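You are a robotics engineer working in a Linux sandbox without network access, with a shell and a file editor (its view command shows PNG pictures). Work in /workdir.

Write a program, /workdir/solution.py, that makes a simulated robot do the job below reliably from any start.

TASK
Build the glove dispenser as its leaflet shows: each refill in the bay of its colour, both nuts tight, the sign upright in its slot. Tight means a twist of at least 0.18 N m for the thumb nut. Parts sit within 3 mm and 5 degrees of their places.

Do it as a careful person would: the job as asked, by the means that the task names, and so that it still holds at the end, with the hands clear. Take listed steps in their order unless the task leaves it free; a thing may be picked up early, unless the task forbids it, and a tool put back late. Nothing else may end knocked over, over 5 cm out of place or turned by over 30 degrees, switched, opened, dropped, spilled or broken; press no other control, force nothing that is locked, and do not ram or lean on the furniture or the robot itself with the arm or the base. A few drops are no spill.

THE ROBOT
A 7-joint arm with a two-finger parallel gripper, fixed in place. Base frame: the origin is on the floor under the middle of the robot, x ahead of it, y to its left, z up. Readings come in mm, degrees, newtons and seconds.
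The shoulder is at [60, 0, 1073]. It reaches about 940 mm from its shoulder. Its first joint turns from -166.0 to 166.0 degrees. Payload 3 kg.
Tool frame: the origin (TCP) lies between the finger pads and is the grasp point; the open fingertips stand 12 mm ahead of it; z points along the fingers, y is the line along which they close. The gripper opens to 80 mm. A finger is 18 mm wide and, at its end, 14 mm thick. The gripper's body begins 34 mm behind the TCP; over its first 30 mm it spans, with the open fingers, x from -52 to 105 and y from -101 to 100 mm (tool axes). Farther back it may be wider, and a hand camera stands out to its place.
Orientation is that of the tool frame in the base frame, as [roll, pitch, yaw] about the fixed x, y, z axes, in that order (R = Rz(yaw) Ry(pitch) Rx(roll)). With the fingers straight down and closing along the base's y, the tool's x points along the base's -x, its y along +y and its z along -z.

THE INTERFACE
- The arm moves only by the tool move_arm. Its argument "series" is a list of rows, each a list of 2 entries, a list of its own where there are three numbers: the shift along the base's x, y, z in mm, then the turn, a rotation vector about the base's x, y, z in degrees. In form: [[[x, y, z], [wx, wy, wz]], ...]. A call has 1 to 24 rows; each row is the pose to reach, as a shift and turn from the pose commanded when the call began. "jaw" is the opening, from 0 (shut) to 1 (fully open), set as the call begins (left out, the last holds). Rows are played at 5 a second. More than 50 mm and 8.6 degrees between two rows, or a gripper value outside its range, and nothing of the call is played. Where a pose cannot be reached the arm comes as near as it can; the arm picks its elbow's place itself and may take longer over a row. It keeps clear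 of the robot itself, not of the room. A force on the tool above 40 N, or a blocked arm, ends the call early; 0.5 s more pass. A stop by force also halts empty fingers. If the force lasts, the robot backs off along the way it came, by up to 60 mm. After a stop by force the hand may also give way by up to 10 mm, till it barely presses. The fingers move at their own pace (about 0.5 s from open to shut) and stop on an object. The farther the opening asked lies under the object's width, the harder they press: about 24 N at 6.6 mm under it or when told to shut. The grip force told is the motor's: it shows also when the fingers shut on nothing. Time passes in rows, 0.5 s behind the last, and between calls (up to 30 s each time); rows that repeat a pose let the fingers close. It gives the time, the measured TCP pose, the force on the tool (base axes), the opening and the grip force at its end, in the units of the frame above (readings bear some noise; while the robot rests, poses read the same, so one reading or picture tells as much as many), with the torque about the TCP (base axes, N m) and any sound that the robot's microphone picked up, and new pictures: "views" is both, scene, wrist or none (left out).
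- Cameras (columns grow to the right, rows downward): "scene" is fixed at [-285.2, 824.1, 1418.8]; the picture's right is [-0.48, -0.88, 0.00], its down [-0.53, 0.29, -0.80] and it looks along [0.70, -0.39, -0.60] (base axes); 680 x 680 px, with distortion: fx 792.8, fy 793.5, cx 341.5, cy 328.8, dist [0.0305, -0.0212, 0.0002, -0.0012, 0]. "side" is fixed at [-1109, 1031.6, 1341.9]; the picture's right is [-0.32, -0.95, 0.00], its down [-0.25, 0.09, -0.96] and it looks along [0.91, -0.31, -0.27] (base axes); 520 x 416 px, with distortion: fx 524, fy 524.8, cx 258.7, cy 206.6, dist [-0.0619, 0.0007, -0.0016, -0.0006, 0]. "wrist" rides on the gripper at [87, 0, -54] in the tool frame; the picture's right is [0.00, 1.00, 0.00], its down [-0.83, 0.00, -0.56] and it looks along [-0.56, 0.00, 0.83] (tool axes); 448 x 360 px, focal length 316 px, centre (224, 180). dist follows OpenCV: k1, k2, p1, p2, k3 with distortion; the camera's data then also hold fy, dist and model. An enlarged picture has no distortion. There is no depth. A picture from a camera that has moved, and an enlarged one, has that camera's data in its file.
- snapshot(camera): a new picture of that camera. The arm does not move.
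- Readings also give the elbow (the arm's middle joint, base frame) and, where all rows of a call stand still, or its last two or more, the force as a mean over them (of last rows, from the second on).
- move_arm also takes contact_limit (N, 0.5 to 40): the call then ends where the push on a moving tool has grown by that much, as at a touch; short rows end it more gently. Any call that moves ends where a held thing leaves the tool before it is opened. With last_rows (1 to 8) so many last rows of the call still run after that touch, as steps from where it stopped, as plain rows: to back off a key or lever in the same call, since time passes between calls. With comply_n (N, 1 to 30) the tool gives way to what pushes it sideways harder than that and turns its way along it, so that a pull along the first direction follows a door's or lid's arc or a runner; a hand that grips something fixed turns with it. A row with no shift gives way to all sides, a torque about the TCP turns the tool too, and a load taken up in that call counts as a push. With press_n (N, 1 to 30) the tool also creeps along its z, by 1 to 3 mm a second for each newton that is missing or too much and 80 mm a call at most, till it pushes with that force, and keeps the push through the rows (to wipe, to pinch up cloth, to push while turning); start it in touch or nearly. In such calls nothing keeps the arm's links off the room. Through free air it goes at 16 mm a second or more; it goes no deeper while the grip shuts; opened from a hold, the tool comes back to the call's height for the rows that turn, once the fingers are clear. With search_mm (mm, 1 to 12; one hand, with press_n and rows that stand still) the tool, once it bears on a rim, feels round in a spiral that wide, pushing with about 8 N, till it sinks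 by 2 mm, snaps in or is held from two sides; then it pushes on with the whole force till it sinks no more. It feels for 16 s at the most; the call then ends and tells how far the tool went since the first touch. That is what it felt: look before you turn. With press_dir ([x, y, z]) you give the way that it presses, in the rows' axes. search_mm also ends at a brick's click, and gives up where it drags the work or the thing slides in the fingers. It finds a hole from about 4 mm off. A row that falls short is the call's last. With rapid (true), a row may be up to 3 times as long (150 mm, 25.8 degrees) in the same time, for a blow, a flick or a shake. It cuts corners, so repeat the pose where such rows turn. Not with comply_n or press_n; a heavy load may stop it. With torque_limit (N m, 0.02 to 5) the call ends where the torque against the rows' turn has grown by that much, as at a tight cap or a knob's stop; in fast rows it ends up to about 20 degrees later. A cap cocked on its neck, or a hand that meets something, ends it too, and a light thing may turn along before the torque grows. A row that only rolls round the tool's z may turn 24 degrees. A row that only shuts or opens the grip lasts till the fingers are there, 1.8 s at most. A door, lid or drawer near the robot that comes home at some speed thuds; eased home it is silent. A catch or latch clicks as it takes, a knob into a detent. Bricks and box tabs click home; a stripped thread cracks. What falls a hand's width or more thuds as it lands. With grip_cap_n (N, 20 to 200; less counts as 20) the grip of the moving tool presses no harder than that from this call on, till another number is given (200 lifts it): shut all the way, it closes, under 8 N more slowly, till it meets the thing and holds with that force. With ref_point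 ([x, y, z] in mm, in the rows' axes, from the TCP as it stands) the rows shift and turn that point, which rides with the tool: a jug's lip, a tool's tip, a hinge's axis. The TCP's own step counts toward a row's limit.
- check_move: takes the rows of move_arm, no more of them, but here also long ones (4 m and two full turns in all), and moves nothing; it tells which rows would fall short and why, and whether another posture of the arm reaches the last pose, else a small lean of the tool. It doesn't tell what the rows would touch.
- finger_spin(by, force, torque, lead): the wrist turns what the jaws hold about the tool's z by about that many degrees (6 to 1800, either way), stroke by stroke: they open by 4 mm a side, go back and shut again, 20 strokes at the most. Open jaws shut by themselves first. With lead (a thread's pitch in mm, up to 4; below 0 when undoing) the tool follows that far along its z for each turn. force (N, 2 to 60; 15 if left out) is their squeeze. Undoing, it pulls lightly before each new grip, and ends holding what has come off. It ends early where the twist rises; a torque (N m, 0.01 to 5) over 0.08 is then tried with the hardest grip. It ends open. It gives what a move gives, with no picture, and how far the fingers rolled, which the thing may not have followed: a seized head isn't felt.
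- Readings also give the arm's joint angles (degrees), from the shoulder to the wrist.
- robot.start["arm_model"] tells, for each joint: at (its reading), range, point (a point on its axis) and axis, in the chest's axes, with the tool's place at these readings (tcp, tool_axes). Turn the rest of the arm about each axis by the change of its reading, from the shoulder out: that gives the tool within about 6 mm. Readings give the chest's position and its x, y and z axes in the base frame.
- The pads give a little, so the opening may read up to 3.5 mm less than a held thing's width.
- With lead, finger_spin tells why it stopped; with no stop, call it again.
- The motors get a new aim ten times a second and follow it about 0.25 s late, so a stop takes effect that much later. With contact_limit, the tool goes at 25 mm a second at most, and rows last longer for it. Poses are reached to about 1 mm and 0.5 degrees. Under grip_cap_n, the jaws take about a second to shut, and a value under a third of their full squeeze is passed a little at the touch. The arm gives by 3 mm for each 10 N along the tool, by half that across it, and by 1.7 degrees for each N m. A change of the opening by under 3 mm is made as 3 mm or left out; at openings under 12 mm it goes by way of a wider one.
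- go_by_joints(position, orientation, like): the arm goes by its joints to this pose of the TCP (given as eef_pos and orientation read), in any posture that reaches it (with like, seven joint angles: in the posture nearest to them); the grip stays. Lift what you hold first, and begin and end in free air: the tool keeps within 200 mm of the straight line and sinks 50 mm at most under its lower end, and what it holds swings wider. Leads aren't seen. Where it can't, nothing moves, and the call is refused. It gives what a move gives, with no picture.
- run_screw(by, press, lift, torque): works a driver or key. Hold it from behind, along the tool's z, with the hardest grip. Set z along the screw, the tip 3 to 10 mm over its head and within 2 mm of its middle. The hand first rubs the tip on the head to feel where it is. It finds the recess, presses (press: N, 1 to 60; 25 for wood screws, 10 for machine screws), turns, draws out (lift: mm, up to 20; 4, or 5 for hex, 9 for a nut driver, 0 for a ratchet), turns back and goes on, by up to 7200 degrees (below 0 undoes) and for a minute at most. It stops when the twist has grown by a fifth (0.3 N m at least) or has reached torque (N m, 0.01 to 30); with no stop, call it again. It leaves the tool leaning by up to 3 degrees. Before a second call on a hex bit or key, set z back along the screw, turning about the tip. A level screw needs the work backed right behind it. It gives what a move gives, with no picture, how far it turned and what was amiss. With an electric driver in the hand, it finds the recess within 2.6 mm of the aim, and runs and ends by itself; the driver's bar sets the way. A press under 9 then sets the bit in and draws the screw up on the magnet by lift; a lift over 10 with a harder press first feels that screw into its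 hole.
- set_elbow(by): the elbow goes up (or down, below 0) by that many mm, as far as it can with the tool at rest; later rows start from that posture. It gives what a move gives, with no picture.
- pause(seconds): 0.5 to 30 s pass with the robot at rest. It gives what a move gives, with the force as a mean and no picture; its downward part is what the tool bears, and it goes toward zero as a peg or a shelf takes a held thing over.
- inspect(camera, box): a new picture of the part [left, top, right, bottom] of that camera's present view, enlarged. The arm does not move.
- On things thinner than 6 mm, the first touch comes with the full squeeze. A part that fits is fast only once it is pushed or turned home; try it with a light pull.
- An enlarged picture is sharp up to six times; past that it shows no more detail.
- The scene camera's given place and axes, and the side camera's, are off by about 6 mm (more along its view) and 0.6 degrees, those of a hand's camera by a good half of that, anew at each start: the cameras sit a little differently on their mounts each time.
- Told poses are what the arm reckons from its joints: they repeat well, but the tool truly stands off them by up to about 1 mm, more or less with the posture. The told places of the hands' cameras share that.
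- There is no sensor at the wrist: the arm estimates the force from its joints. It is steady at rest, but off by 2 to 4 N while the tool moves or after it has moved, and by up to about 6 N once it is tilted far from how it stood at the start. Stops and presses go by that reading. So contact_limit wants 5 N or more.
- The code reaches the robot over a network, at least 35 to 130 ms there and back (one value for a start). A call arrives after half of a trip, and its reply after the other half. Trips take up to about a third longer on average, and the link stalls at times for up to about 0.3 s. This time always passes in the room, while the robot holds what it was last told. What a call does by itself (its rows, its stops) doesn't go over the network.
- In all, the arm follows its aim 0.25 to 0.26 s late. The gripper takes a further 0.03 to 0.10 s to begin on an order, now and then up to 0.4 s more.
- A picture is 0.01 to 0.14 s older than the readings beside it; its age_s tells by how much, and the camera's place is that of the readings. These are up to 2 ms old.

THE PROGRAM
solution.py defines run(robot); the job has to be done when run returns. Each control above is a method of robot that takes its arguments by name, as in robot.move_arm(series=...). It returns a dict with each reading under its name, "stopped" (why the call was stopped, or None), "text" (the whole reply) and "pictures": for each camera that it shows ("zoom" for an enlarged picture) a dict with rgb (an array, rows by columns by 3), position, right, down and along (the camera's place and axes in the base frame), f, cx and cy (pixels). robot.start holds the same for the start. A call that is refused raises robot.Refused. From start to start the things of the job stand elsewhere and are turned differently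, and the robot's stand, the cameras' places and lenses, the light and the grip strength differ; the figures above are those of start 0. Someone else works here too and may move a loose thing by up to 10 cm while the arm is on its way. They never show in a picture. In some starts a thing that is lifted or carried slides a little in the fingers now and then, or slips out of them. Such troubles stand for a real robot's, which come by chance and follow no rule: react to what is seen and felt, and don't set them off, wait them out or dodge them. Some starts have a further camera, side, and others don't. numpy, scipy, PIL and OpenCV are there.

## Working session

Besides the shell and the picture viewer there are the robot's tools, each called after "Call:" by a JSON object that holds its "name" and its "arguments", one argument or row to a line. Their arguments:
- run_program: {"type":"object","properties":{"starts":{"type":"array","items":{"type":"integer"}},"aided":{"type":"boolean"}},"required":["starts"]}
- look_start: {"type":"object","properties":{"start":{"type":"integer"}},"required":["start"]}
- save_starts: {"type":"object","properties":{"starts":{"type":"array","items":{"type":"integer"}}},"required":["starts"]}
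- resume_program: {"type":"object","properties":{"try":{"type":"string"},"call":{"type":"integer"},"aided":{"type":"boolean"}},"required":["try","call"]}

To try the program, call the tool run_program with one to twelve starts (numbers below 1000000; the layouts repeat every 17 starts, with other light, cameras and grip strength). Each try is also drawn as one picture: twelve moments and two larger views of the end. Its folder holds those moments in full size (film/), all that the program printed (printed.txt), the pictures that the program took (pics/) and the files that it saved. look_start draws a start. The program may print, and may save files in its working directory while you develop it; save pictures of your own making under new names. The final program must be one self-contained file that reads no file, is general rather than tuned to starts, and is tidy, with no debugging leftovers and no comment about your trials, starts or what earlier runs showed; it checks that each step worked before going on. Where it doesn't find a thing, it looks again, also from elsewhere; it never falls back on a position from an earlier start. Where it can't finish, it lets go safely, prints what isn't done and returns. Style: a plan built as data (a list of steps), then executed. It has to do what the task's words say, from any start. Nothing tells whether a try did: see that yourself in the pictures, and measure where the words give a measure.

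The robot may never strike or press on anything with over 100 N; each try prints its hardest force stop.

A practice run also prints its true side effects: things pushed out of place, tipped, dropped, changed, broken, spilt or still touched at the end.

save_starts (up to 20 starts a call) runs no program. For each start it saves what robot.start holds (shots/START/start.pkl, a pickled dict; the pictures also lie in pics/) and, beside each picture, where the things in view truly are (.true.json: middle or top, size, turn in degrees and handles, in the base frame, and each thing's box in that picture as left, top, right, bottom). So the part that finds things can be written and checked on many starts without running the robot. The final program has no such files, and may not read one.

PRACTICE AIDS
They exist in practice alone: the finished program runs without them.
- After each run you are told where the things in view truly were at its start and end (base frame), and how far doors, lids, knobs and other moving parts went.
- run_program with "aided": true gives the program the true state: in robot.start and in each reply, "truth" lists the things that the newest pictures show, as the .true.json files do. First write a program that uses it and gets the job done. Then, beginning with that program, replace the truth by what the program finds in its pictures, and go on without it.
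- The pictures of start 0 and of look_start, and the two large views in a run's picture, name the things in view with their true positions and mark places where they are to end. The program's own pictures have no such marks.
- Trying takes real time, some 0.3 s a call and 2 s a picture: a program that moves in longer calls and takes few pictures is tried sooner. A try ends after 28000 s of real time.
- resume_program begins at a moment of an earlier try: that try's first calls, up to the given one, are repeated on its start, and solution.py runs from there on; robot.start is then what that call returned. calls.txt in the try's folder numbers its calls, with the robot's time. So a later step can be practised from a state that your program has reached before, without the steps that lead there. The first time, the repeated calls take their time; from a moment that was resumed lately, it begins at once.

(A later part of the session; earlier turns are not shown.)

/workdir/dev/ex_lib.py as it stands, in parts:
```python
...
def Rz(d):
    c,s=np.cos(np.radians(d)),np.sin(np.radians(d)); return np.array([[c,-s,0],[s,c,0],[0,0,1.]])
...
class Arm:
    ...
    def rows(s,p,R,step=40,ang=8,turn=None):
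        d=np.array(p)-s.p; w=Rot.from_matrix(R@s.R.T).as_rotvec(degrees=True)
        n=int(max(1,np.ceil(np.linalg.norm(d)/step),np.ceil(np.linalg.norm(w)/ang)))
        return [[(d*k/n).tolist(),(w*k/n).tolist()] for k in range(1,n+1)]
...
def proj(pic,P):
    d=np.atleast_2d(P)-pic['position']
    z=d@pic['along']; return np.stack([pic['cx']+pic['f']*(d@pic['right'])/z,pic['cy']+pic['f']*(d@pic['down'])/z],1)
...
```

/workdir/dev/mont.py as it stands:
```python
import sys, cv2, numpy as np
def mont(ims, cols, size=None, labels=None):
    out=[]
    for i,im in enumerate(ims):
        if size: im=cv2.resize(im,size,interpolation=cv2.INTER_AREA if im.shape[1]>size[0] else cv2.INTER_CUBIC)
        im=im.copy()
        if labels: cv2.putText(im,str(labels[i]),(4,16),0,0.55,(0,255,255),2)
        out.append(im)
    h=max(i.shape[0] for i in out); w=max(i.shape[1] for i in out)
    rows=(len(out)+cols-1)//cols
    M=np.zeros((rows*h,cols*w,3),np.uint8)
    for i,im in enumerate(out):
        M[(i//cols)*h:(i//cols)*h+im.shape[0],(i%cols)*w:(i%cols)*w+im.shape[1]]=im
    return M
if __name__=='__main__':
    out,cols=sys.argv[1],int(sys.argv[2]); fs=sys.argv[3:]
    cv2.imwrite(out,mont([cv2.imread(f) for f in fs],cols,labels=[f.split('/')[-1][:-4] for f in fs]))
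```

View /workdir/v/a.png

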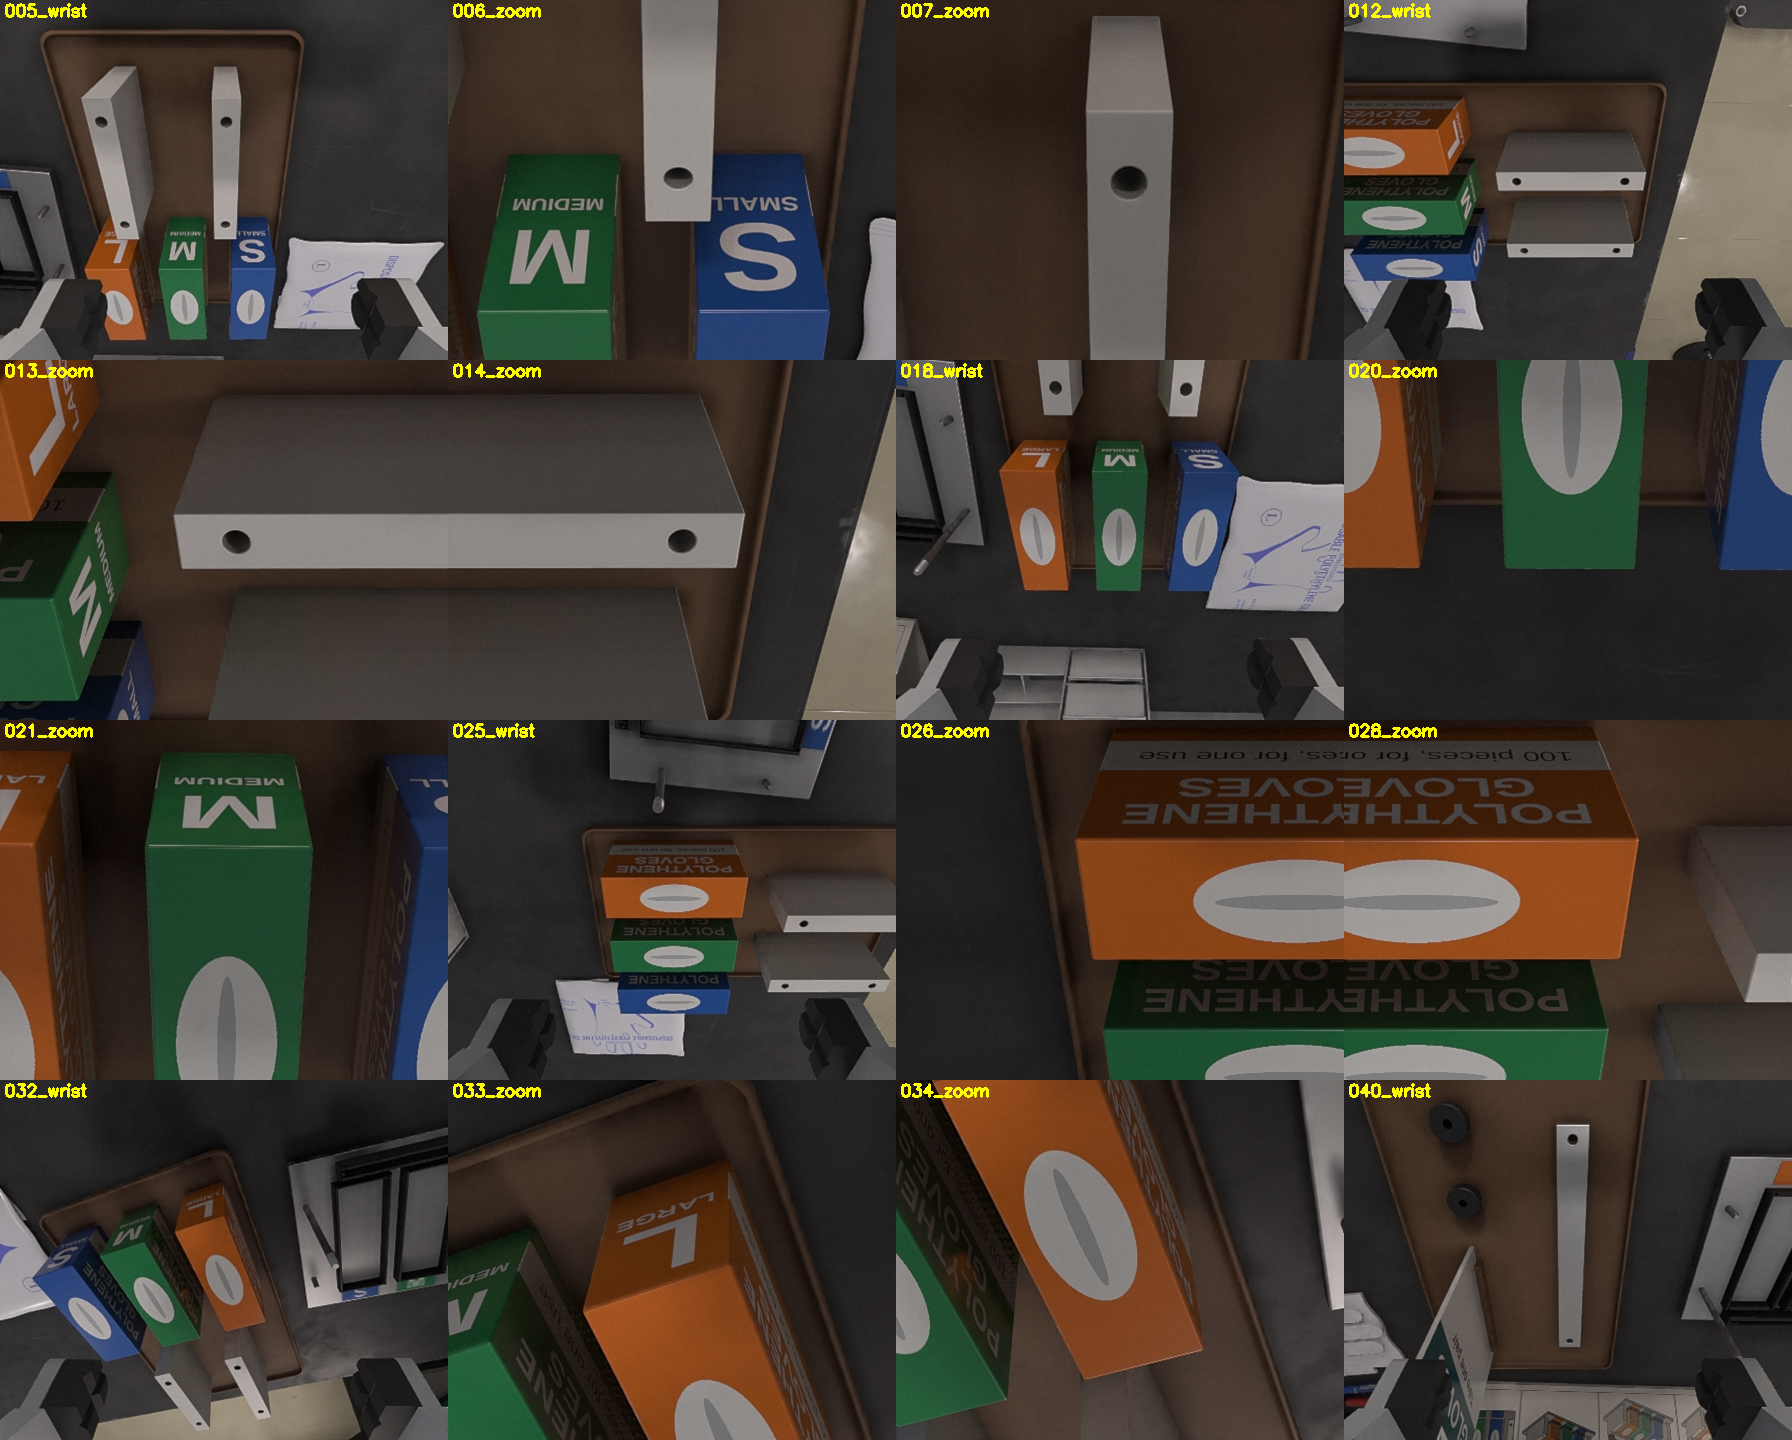

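View /workdir/v/b.png

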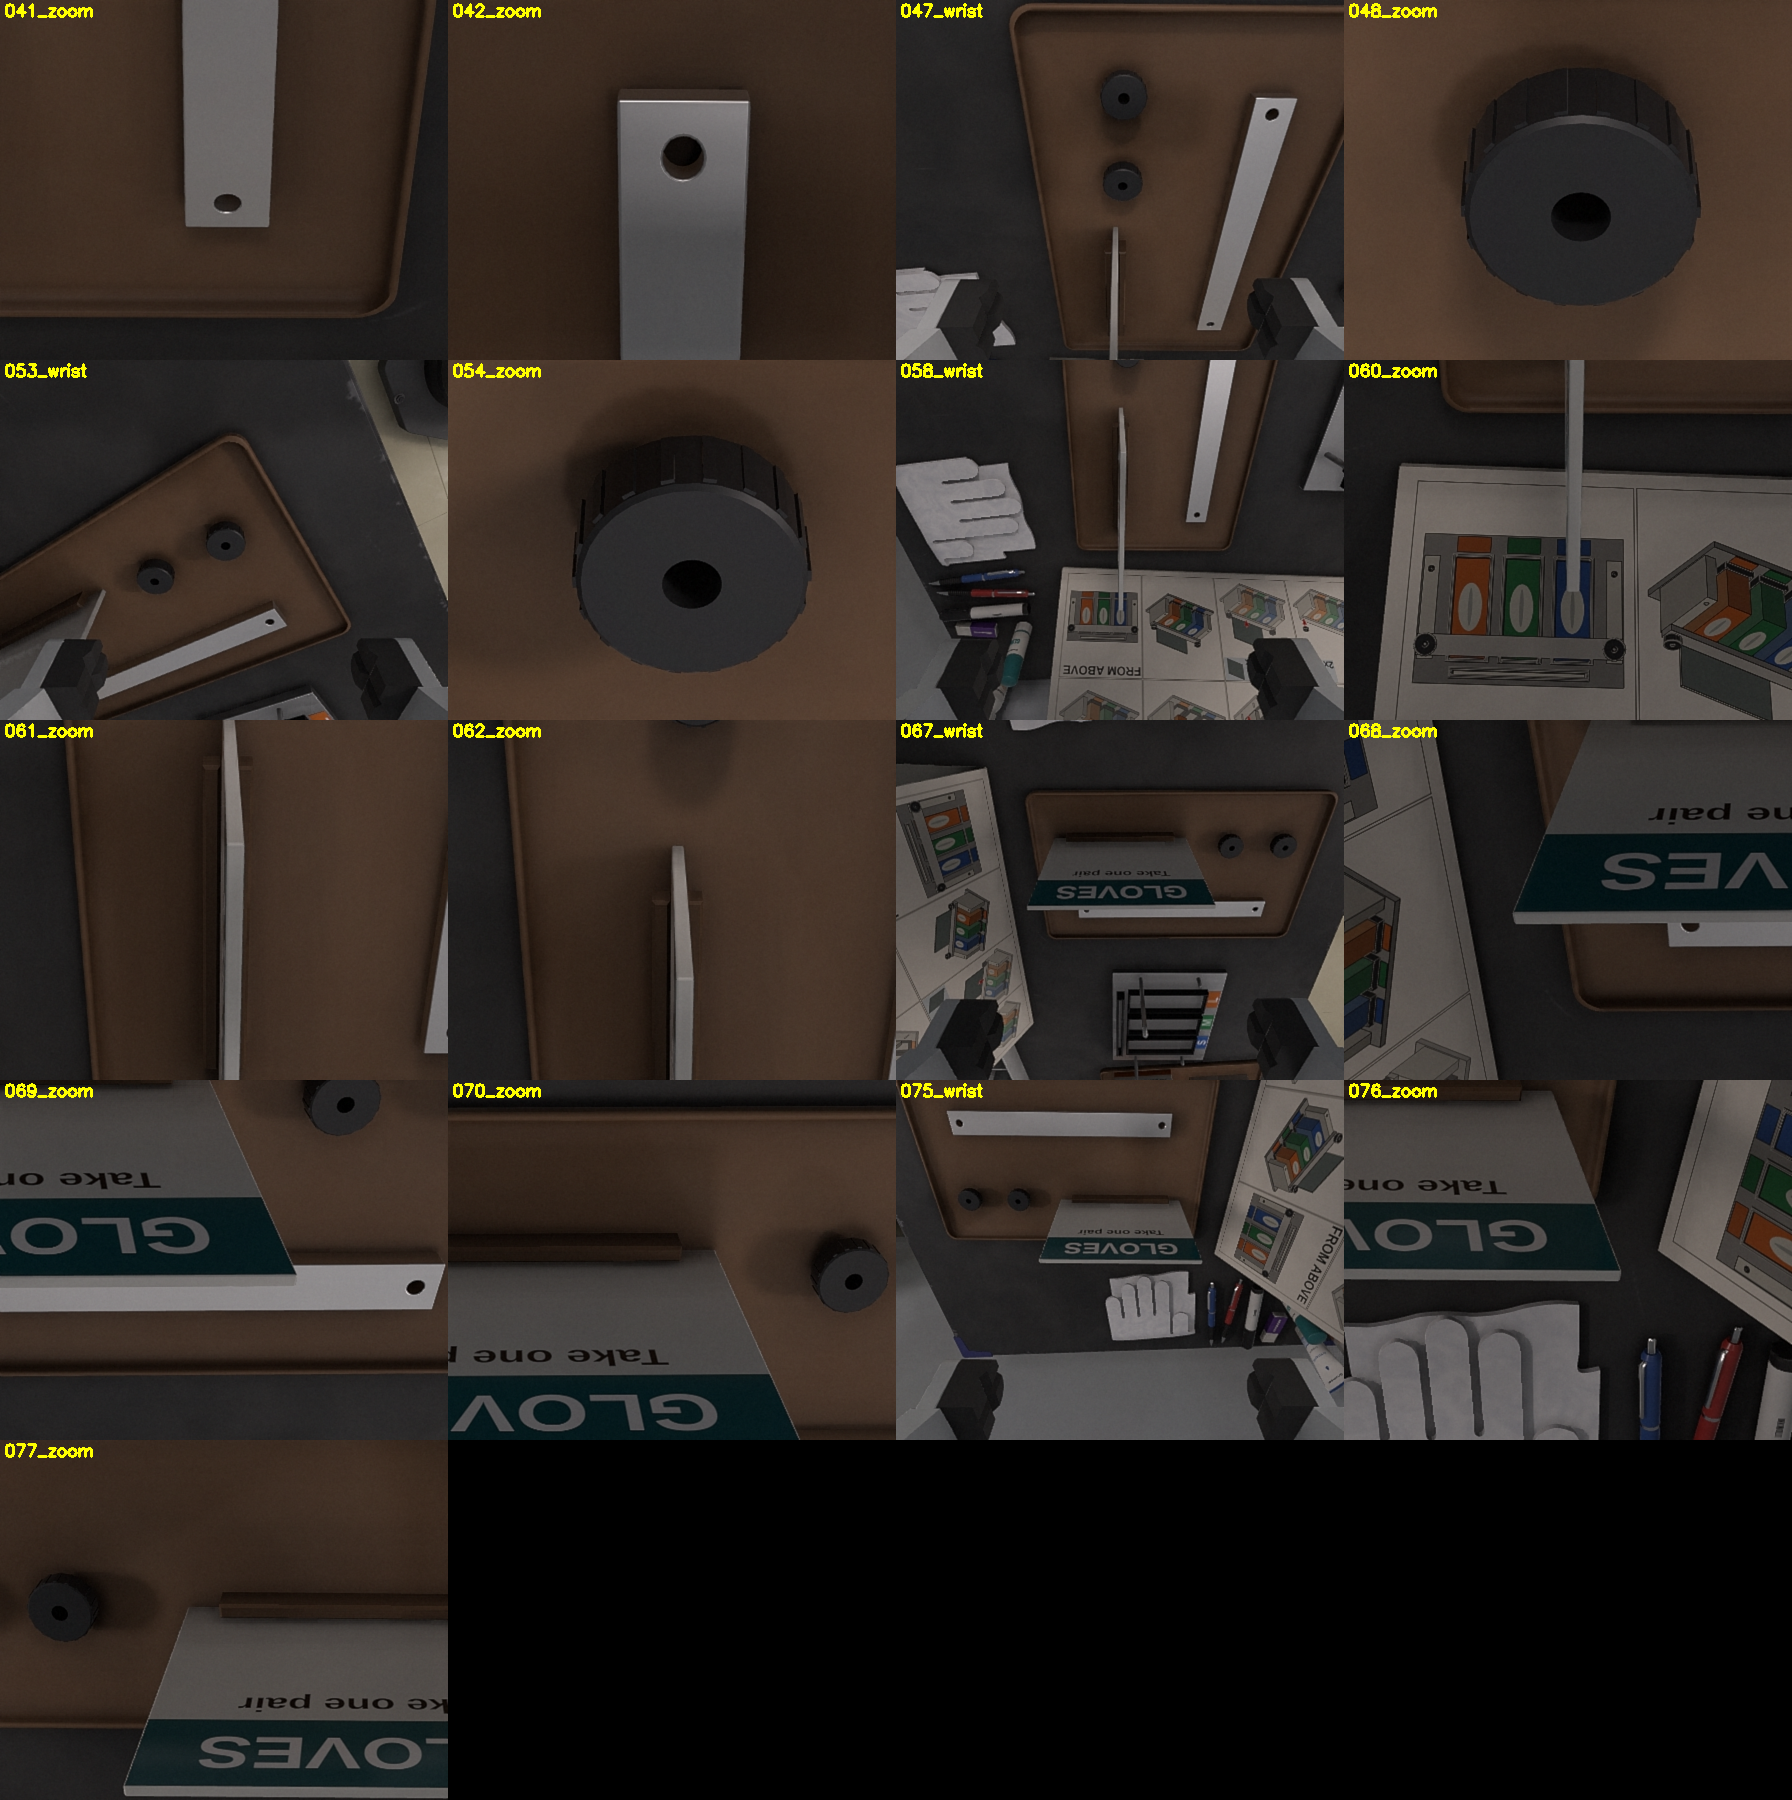

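```bash
cd /workdir; cat > dev/rect.py <<'E'
import sys; sys.path.insert(0,'dev')
from ex_lib import *
import cv2
from mont import mont
L=pickle.load(open('runs/003_start6/log.pkl','rb'))
c=np.array([469,513,720.]); Rb=Rz(-49)
def rect(pics,z,s=3.5):
    xs=np.arange(-135,135,1/s); ys=np.arange(100,-100,-1/s)
    X,Y=np.meshgrid(xs,ys); P=np.stack([X.ravel(),Y.ravel(),np.full(X.size,z)],1)@Rb.T+c
    out=np.zeros(X.shape+(3,),np.uint8)
    for pic in pics:
        uv=proj(pic,P).reshape(X.shape+(2,)).astype(np.float32)
        im=cv2.remap(pic['rgb'][...,::-1],uv[...,0]-.5,uv[...,1]-.5,cv2.INTER_CUBIC)
        ok=(uv[...,0]>2)&(uv[...,0]<446)&(uv[...,1]>2)&(uv[...,1]<358)
        out[ok]=im[ok]
    out=(255*(out/255.)**0.55).astype(np.uint8)
    for x in range(-120,121,20):
        u=int((x+135)*s); cv2.line(out,(u,0),(u,8),(0,255,255)); cv2.putText(out,str(x),(u-10,20),0,0.35,(0,255,255))
        for y in range(-80,81,20): cv2.circle(out,(u,int((100-y)*s)),1,(0,0,255),-1)
    for y in range(-80,81,20):
        v=int((100-y)*s); cv2.putText(out,str(y),(0,v+4),0,0.35,(0,255,255))
    return out
cv2.imwrite('v/a.png',mont([rect([l['pic'] for l in L[k*7:k*7+7]],8) for k in range(4)],2))
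E
python3 dev/rect.py
```

```text
(no output)
```

View /workdir/v/a.png

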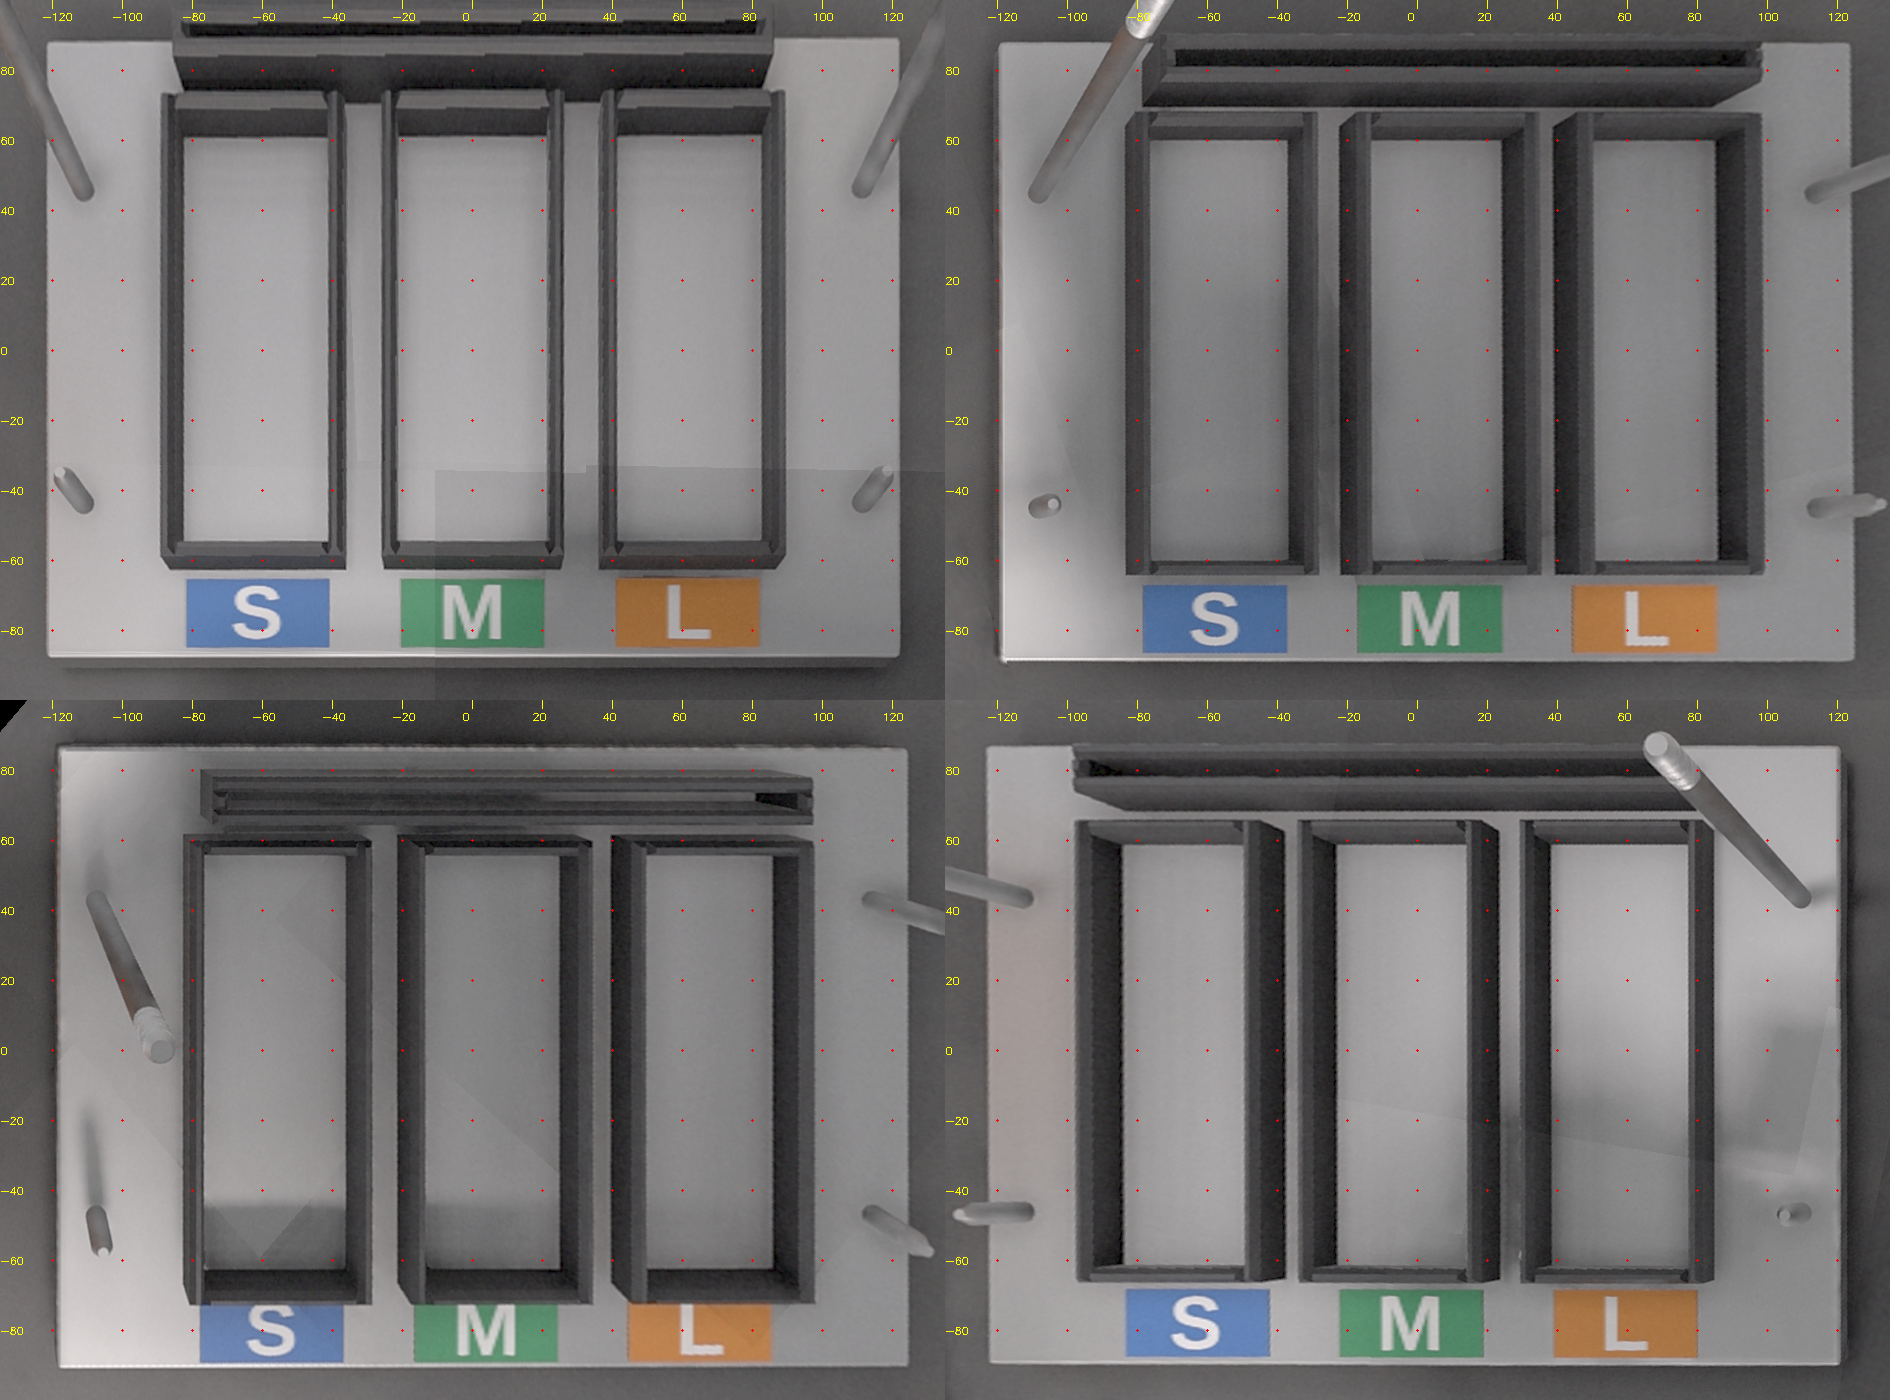

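```bash
cd /workdir; cat > dev/meas.py <<'E'
import sys; sys.path.insert(0,'dev')
from ex_lib import *
import cv2
from mont import mont
from scipy.optimize import least_squares
X,Y,Z=np.eye(3)
class Shape:
    def __init__(s): s.rows=[]; s.solids=[]; s.posts=[]
    def line(s,a,b,na,nb=None,n=8,dark=(0,0,0),sil=False):
        a,b=np.array(a,float),np.array(b,float); t=(b-a)/np.linalg.norm(b-a)
        for k in range(n): s.rows.append(np.r_[a+(b-a)*(k+1)/(n+1),t,na,na if nb is None else nb,dark,sil])
    def rect(s,cx,cy,hx,hy,z,nx,ny,mode,dark=0):
        for d,t,h,l,n in ((X,Y,hx,hy,ny),(-X,Y,hx,hy,ny),(Y,X,hy,hx,nx),(-Y,X,hy,hx,nx)):
            m=np.array([cx,cy,z])+d*h
            if mode=='print': s.line(m-t*l,m+t*l,Z,n=n)
            if mode=='top': s.line(m-t*l,m+t*l,Z,d,n=n,dark=-dark*(d+Z),sil=dark!=0)
            if mode=='foot': s.line(m-t*l,m+t*l,d,n=n,dark=dark*Z)
            if mode=='infoot': s.line(m-t*l,m+t*l,-d,n=n,dark=dark*Z)
    def ring(s,c,rx,ry,n=16,dark=0):
        for a in np.arange(n)*2*np.pi/n:
            d=np.array([np.cos(a),np.sin(a),0]); t=np.array([-rx*np.sin(a),ry*np.cos(a),0]); t/=np.linalg.norm(t)
            s.rows.append(np.r_[np.array(c)+d*[rx,ry,0],t,Z,Z,-dark*d,0])
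    def sample(s,eye):
        A=np.array(s.rows); P,T,na,nb,D,sil=A[:,:3],A[:,3:6],A[:,6:9],A[:,9:12],A[:,12:15],A[:,15]>0
        v=eye-P; v/=np.linalg.norm(v,axis=1)[:,None]
        fa,fb=(na*v).sum(1),(nb*v).sum(1)
        vis=np.where(sil,(fa>0)&(fb<0),(fa>0.03)|(fb>0.03))
        for x,y,r,z0,z1,n in s.posts:
            e=np.array([eye[0]-x,eye[1]-y,0]); d=np.linalg.norm(e); e/=d; q=np.cross(Z,e)
            for sg in (1,-1):
                o=e*r*r/d+sg*q*r*np.sqrt(max(0,1-r*r/d/d))
                P=np.r_[P,[[x+o[0],y+o[1],z] for z in np.linspace(z0,z1,n)]]; T=np.r_[T,[Z]*n]; D=np.r_[D,np.zeros((n,3))]; vis=np.r_[vis,[d>25]*n]
        v=eye-P; v/=np.linalg.norm(v,axis=1)[:,None]
        for lo,hi in s.solids:
            a,b=(np.array(lo)+.1-P)/v,(np.array(hi)-.1-P)/v
            t0,t1=np.minimum(a,b).max(1),np.maximum(a,b).min(1)
            vis&=~((t1>t0)&(t1>0.5))
        return P,T,D,vis
def prep(pic):
    if 'img' not in pic:
        pic['img']=cv2.GaussianBlur(pic['rgb'].astype(np.float32),(0,0),0.7)
    return pic['img']
def pj(pic,P):
    return np.stack([pic['cx']+pic['f']*P[:,0]/P[:,2],pic['cy']+pic['f']*P[:,1]/P[:,2]],1)
def match(pic,R,t,shape,rad):
    P,T,D,vis=shape.sample(-R.T@t)
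    C=P@R.T+t; uv=pj(pic,C); tt=pj(pic,C+0.1*T@R.T)-uv; tt/=np.linalg.norm(tt,axis=1)[:,None]+1e-9
    n=np.stack([-tt[:,1],tt[:,0]],1); pol=np.sign(((pj(pic,C+0.1*D@R.T)-uv)*n).sum(1))
    vis=vis&(uv[:,0]>4)&(uv[:,0]<444)&(uv[:,1]>4)&(uv[:,1]<356)&(C[:,2]>5)
    r=max(2,int(rad*pic['f']/np.median(C[:,2]))); s=np.arange(-r-1,r+1.1,0.5)
    prof=0
    for k in (-2,-1,0,1,2):
        q=(uv[:,None]+s[None,:,None]*n[:,None]+k*tt[:,None]-0.5).astype(np.float32)
        prof=prof+cv2.remap(prep(pic),q[...,0],q[...,1],cv2.INTER_LINEAR,borderMode=cv2.BORDER_REPLICATE)/5
    g=prof[:,2:]-prof[:,:-2]; m=np.sqrt((g**2).mean(2)); m=np.where(pol[:,None]*g.sum(2)>0,0,m); s=s[1:-1]
    pk=(m[:,1:-1]>=m[:,:-2])&(m[:,1:-1]>m[:,2:])
    k=np.argmax(pk*m[:,1:-1]*np.exp(-0.5*(s[1:-1]/r)**2),1)+1; i=np.arange(len(k))
    a,b,c=m[i,k-1],m[i,k],m[i,k+1]; off=s[k]+0.25*(a-c)/np.minimum(a-2*b+c,-1e-6)
    ok=vis&(b>2.0)&pk[i,k-1]
    return np.where(ok)[0],(uv+off[:,None]*n)[ok],n[ok]
def cam_of(pic,c,yaw):
    Rc=np.array([pic['right'],pic['down'],pic['along']]); Rc=Rot.from_matrix(Rc).as_matrix()
    return Rc@Rz(yaw),Rc@(np.array(c)-pic['position'])
def measure(groups,build,par,free,c,yaw,rads=(5,3,2,1.2,1,0.8),out='v/a.png',show=None,wrot=1/0.5):
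    poses=[cam_of(g[0],c[i] if np.ndim(c)>1 else c,yaw) for i,g in enumerate(groups)]; par=dict(par); R0=[p[0] for p in poses]
    for it,rad in enumerate(rads):
        sh=build(par); M=[[match(p,*poses[i],sh,rad) for p in g] for i,g in enumerate(groups)]
        fr=free if it>=2 else []
        def un(x):
            q=dict(par); q.update({k:par[k]+x[j] for j,k in enumerate(fr)})
            return q,[(Rot.from_rotvec(x[len(fr)+6*i:len(fr)+6*i+3]/200).as_matrix()@poses[i][0],poses[i][1]+x[len(fr)+6*i+3:len(fr)+6*i+6]) for i in range(len(groups))]
        cache={}
        def res(x):
            q,ps=un(x); key=tuple(x[:len(fr)])
            if key not in cache: cache[key]=build(q)
            sh=cache[key]; o=[]
            for g,m,(R,t),r0 in zip(groups,M,ps,R0):
                C=sh.sample(-R.T@t)[0]@R.T+t
                for p,(idx,uv,n) in zip(g,m): o.append(((pj(p,C[idx])-uv)*n).sum(1))
                o.append(Rot.from_matrix(R@r0.T).as_rotvec(degrees=True)*wrot)
            return np.concatenate(o+[0.05*x[:len(fr)]])
        s=least_squares(res,np.zeros(len(fr)+6*len(groups)),loss='cauchy',f_scale=1.5 if it<2 else 0.4,max_nfev=12,diff_step=None)
        par,poses=un(s.x)
        print(it,len(s.fun),np.median(abs(s.fun)).round(3),{k:round(float(par[k]),2) for k in fr})
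    sh=build(par); ims=[]
    for i,g in enumerate(groups):
        R,t=poses[i]
        for p in g:
            im=cv2.resize((255*(p['rgb'][...,::-1]/255.)**0.6).astype(np.uint8),None,fx=1.5,fy=1.5,interpolation=cv2.INTER_CUBIC)
            P,T,D,vis=sh.sample(-R.T@t)
            for u in pj(p,P[vis]@R.T+t): cv2.circle(im,tuple(np.clip((u*1.5-.5)*8,-1e5,1e5).astype(int).tolist()),8,(0,0,255),-1,cv2.LINE_AA,3)
            ims.append(im)
    cv2.imwrite(out,mont([ims[k] for k in show] if show else ims,3))
    return par,poses
def base(p):
    s=Shape()
    s.rect(0,0,120,87,0,40,30,'top'); s.solids.append(((-120,-87,-10),(120,87,0)))
    s.rect(0,0,120,87,-p['th'],20,15,'foot')
    for k in (-1,0,1):
        x=k*p['pitch']
        s.rect(x,p['ly'],p['lx'],p['lh'],p['lz'],12,6,'print')
        s.rect(x,p['by'],p['ox'],p['oy'],0,10,20,'foot',1); s.rect(x,p['by'],p['ox'],p['oy'],p['h'],10,20,'top',1)
        s.rect(x,p['by'],p['ix'],p['iy'],0,10,20,'infoot',1)
        for g in (-1,1):
            a,b=sorted([x+g*p['ix'],x+g*p['ox']]); s.solids.append(((a,p['by']-p['oy'],0),(b,p['by']+p['oy'],p['h'])))
            a,b=sorted([p['by']+g*p['iy'],p['by']+g*p['oy']]); s.solids.append(((x-p['ox'],a,0),(x+p['ox'],b,p['h'])))
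    s.rect(0,p['sy'],p['sx'],p['sw'],0,25,5,'foot',1); s.rect(0,p['sy'],p['sx'],p['sw'],p['sh'],25,5,'top',1)
    s.solids.append(((-p['sx'],p['sy']-p['sw'],0),(p['sx'],p['sy']+p['sw'],p['sh'])))
    for g in (-1,1):
        s.posts+= [(g*p['px'],p['py'],p['pr'],4,75,20),(g*p['px'],p['py'],p['tr'],86,94,6),(g*p['px'],p['qy'],p['qr'],2,9,5)]
        s.ring((g*p['px'],p['py'],p['pz']),p['ptip'],p['ptip'],12); s.ring((g*p['px'],p['qy'],p['qz']),p['qtip'],p['qtip'],8)
    return s
if __name__=='__main__':
    L=pickle.load(open('runs/003_start6/log.pkl','rb'))
    par=dict(th=8,pitch=60,ly=-75,lx=20,lh=9.5,lz=0,by=0,ox=24.5,oy=62.5,ix=21,iy=59,h=14,sy=73,sx=80,sw=6,sh=22,px=109,py=44,qy=-44,pr=3,tr=3,qr=3,pz=100,ptip=2,qz=16,qtip=1.5)
    measure([[l['pic'] for l in L[k*7:k*7+7]] for k in range(4)],base,par,list(par),[469,513,729],-49,show=[1,3,8,10,15,17,19,23,25],rads=(5,3,3,2,1.2,1,0.8,0.6))
E
time python3 dev/meas.py
```

```text
0 8069 0.77 {}
1 7529 0.612 {}
2 7599 0.281 {'th': 8.82, 'pitch': 60.29, 'ly': -75.1, 'lx': 20.26, 'lh': 9.65, 'lz': 0.65, 'by': 0.06, 'ox': 24.69, 'oy': 62.82, 'ix': 21.12, 'iy': 59.35, 'h': 9.72, 'sy': 73.85, 'sx': 80.04, 'sw': 5.08, 'sh': 16.92, 'px': 109.42, 'py': 44.27, 'qy': -44.0, 'pr': 2.98, 'tr': 3.02, 'qr': 2.97, 'pz': 97.46, 'ptip': 1.96, 'qz': 16.45, 'qtip': 1.26}
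3 8198 0.261 {'th': 8.89, 'pitch': 60.33, 'ly': -75.14, 'lx': 20.25, 'lh': 9.6, 'lz': 0.68, 'by': 0.12, 'ox': 24.75, 'oy': 62.92, 'ix': 21.09, 'iy': 59.32, 'h': 9.54, 'sy': 73.93, 'sx': 80.2, 'sw': 5.22, 'sh': 14.94, 'px': 109.46, 'py': 44.38, 'qy': -44.0, 'pr': 2.98, 'tr': 3.03, 'qr': 2.99, 'pz': 97.2, 'ptip': 2.01, 'qz': 16.42, 'qtip': 1.26}
4 8179 0.259 {'th': 9.42, 'pitch': 60.3, 'ly': -75.2, 'lx': 20.23, 'lh': 9.59, 'lz': 0.76, 'by': 0.04, 'ox': 24.72, 'oy': 62.87, 'ix': 21.1, 'iy': 59.29, 'h': 9.59, 'sy': 73.8, 'sx': 80.15, 'sw': 5.2, 'sh': 14.96, 'px': 109.42, 'py': 44.24, 'qy': -44.06, 'pr': 2.98, 'tr': 3.03, 'qr': 2.99, 'pz': 97.19, 'ptip': 2.01, 'qz': 16.37, 'qtip': 1.28}
5 8132 0.265 {'th': 9.39, 'pitch': 60.26, 'ly': -75.23, 'lx': 20.21, 'lh': 9.59, 'lz': 0.84, 'by': -0.05, 'ox': 24.68, 'oy': 62.79, 'ix': 21.12, 'iy': 59.26, 'h': 9.68, 'sy': 73.64, 'sx': 80.05, 'sw': 5.17, 'sh': 15.06, 'px': 109.34, 'py': 44.1, 'qy': -44.1, 'pr': 2.98, 'tr': 3.02, 'qr': 2.98, 'pz': 97.2, 'ptip': 2.0, 'qz': 16.4, 'qtip': 1.28}
6 8177 0.264 {'th': 9.19, 'pitch': 60.22, 'ly': -75.23, 'lx': 20.19, 'lh': 9.58, 'lz': 0.89, 'by': -0.09, 'ox': 24.65, 'oy': 62.73, 'ix': 21.12, 'iy': 59.23, 'h': 9.72, 'sy': 73.54, 'sx': 79.99, 'sw': 5.17, 'sh': 15.04, 'px': 109.26, 'py': 44.02, 'qy': -44.12, 'pr': 2.97, 'tr': 3.02, 'qr': 2.97, 'pz': 97.2, 'ptip': 2.0, 'qz': 16.43, 'qtip': 1.29}
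7 8167 0.262 {'th': 9.05, 'pitch': 60.2, 'ly': -75.2, 'lx': 20.19, 'lh': 9.58, 'lz': 0.93, 'by': -0.09, 'ox': 24.63, 'oy': 62.71, 'ix': 21.13, 'iy': 59.22, 'h': 9.76, 'sy': 73.52, 'sx': 79.97, 'sw': 5.17, 'sh': 15.05, 'px': 109.22, 'py': 44.01, 'qy': -44.1, 'pr': 2.97, 'tr': 3.02, 'qr': 2.97, 'pz': 97.21, 'ptip': 2.0, 'qz': 16.45, 'qtip': 1.28}
real	1m8.396s
user	1m16.359s
sys	0m0.432s
```

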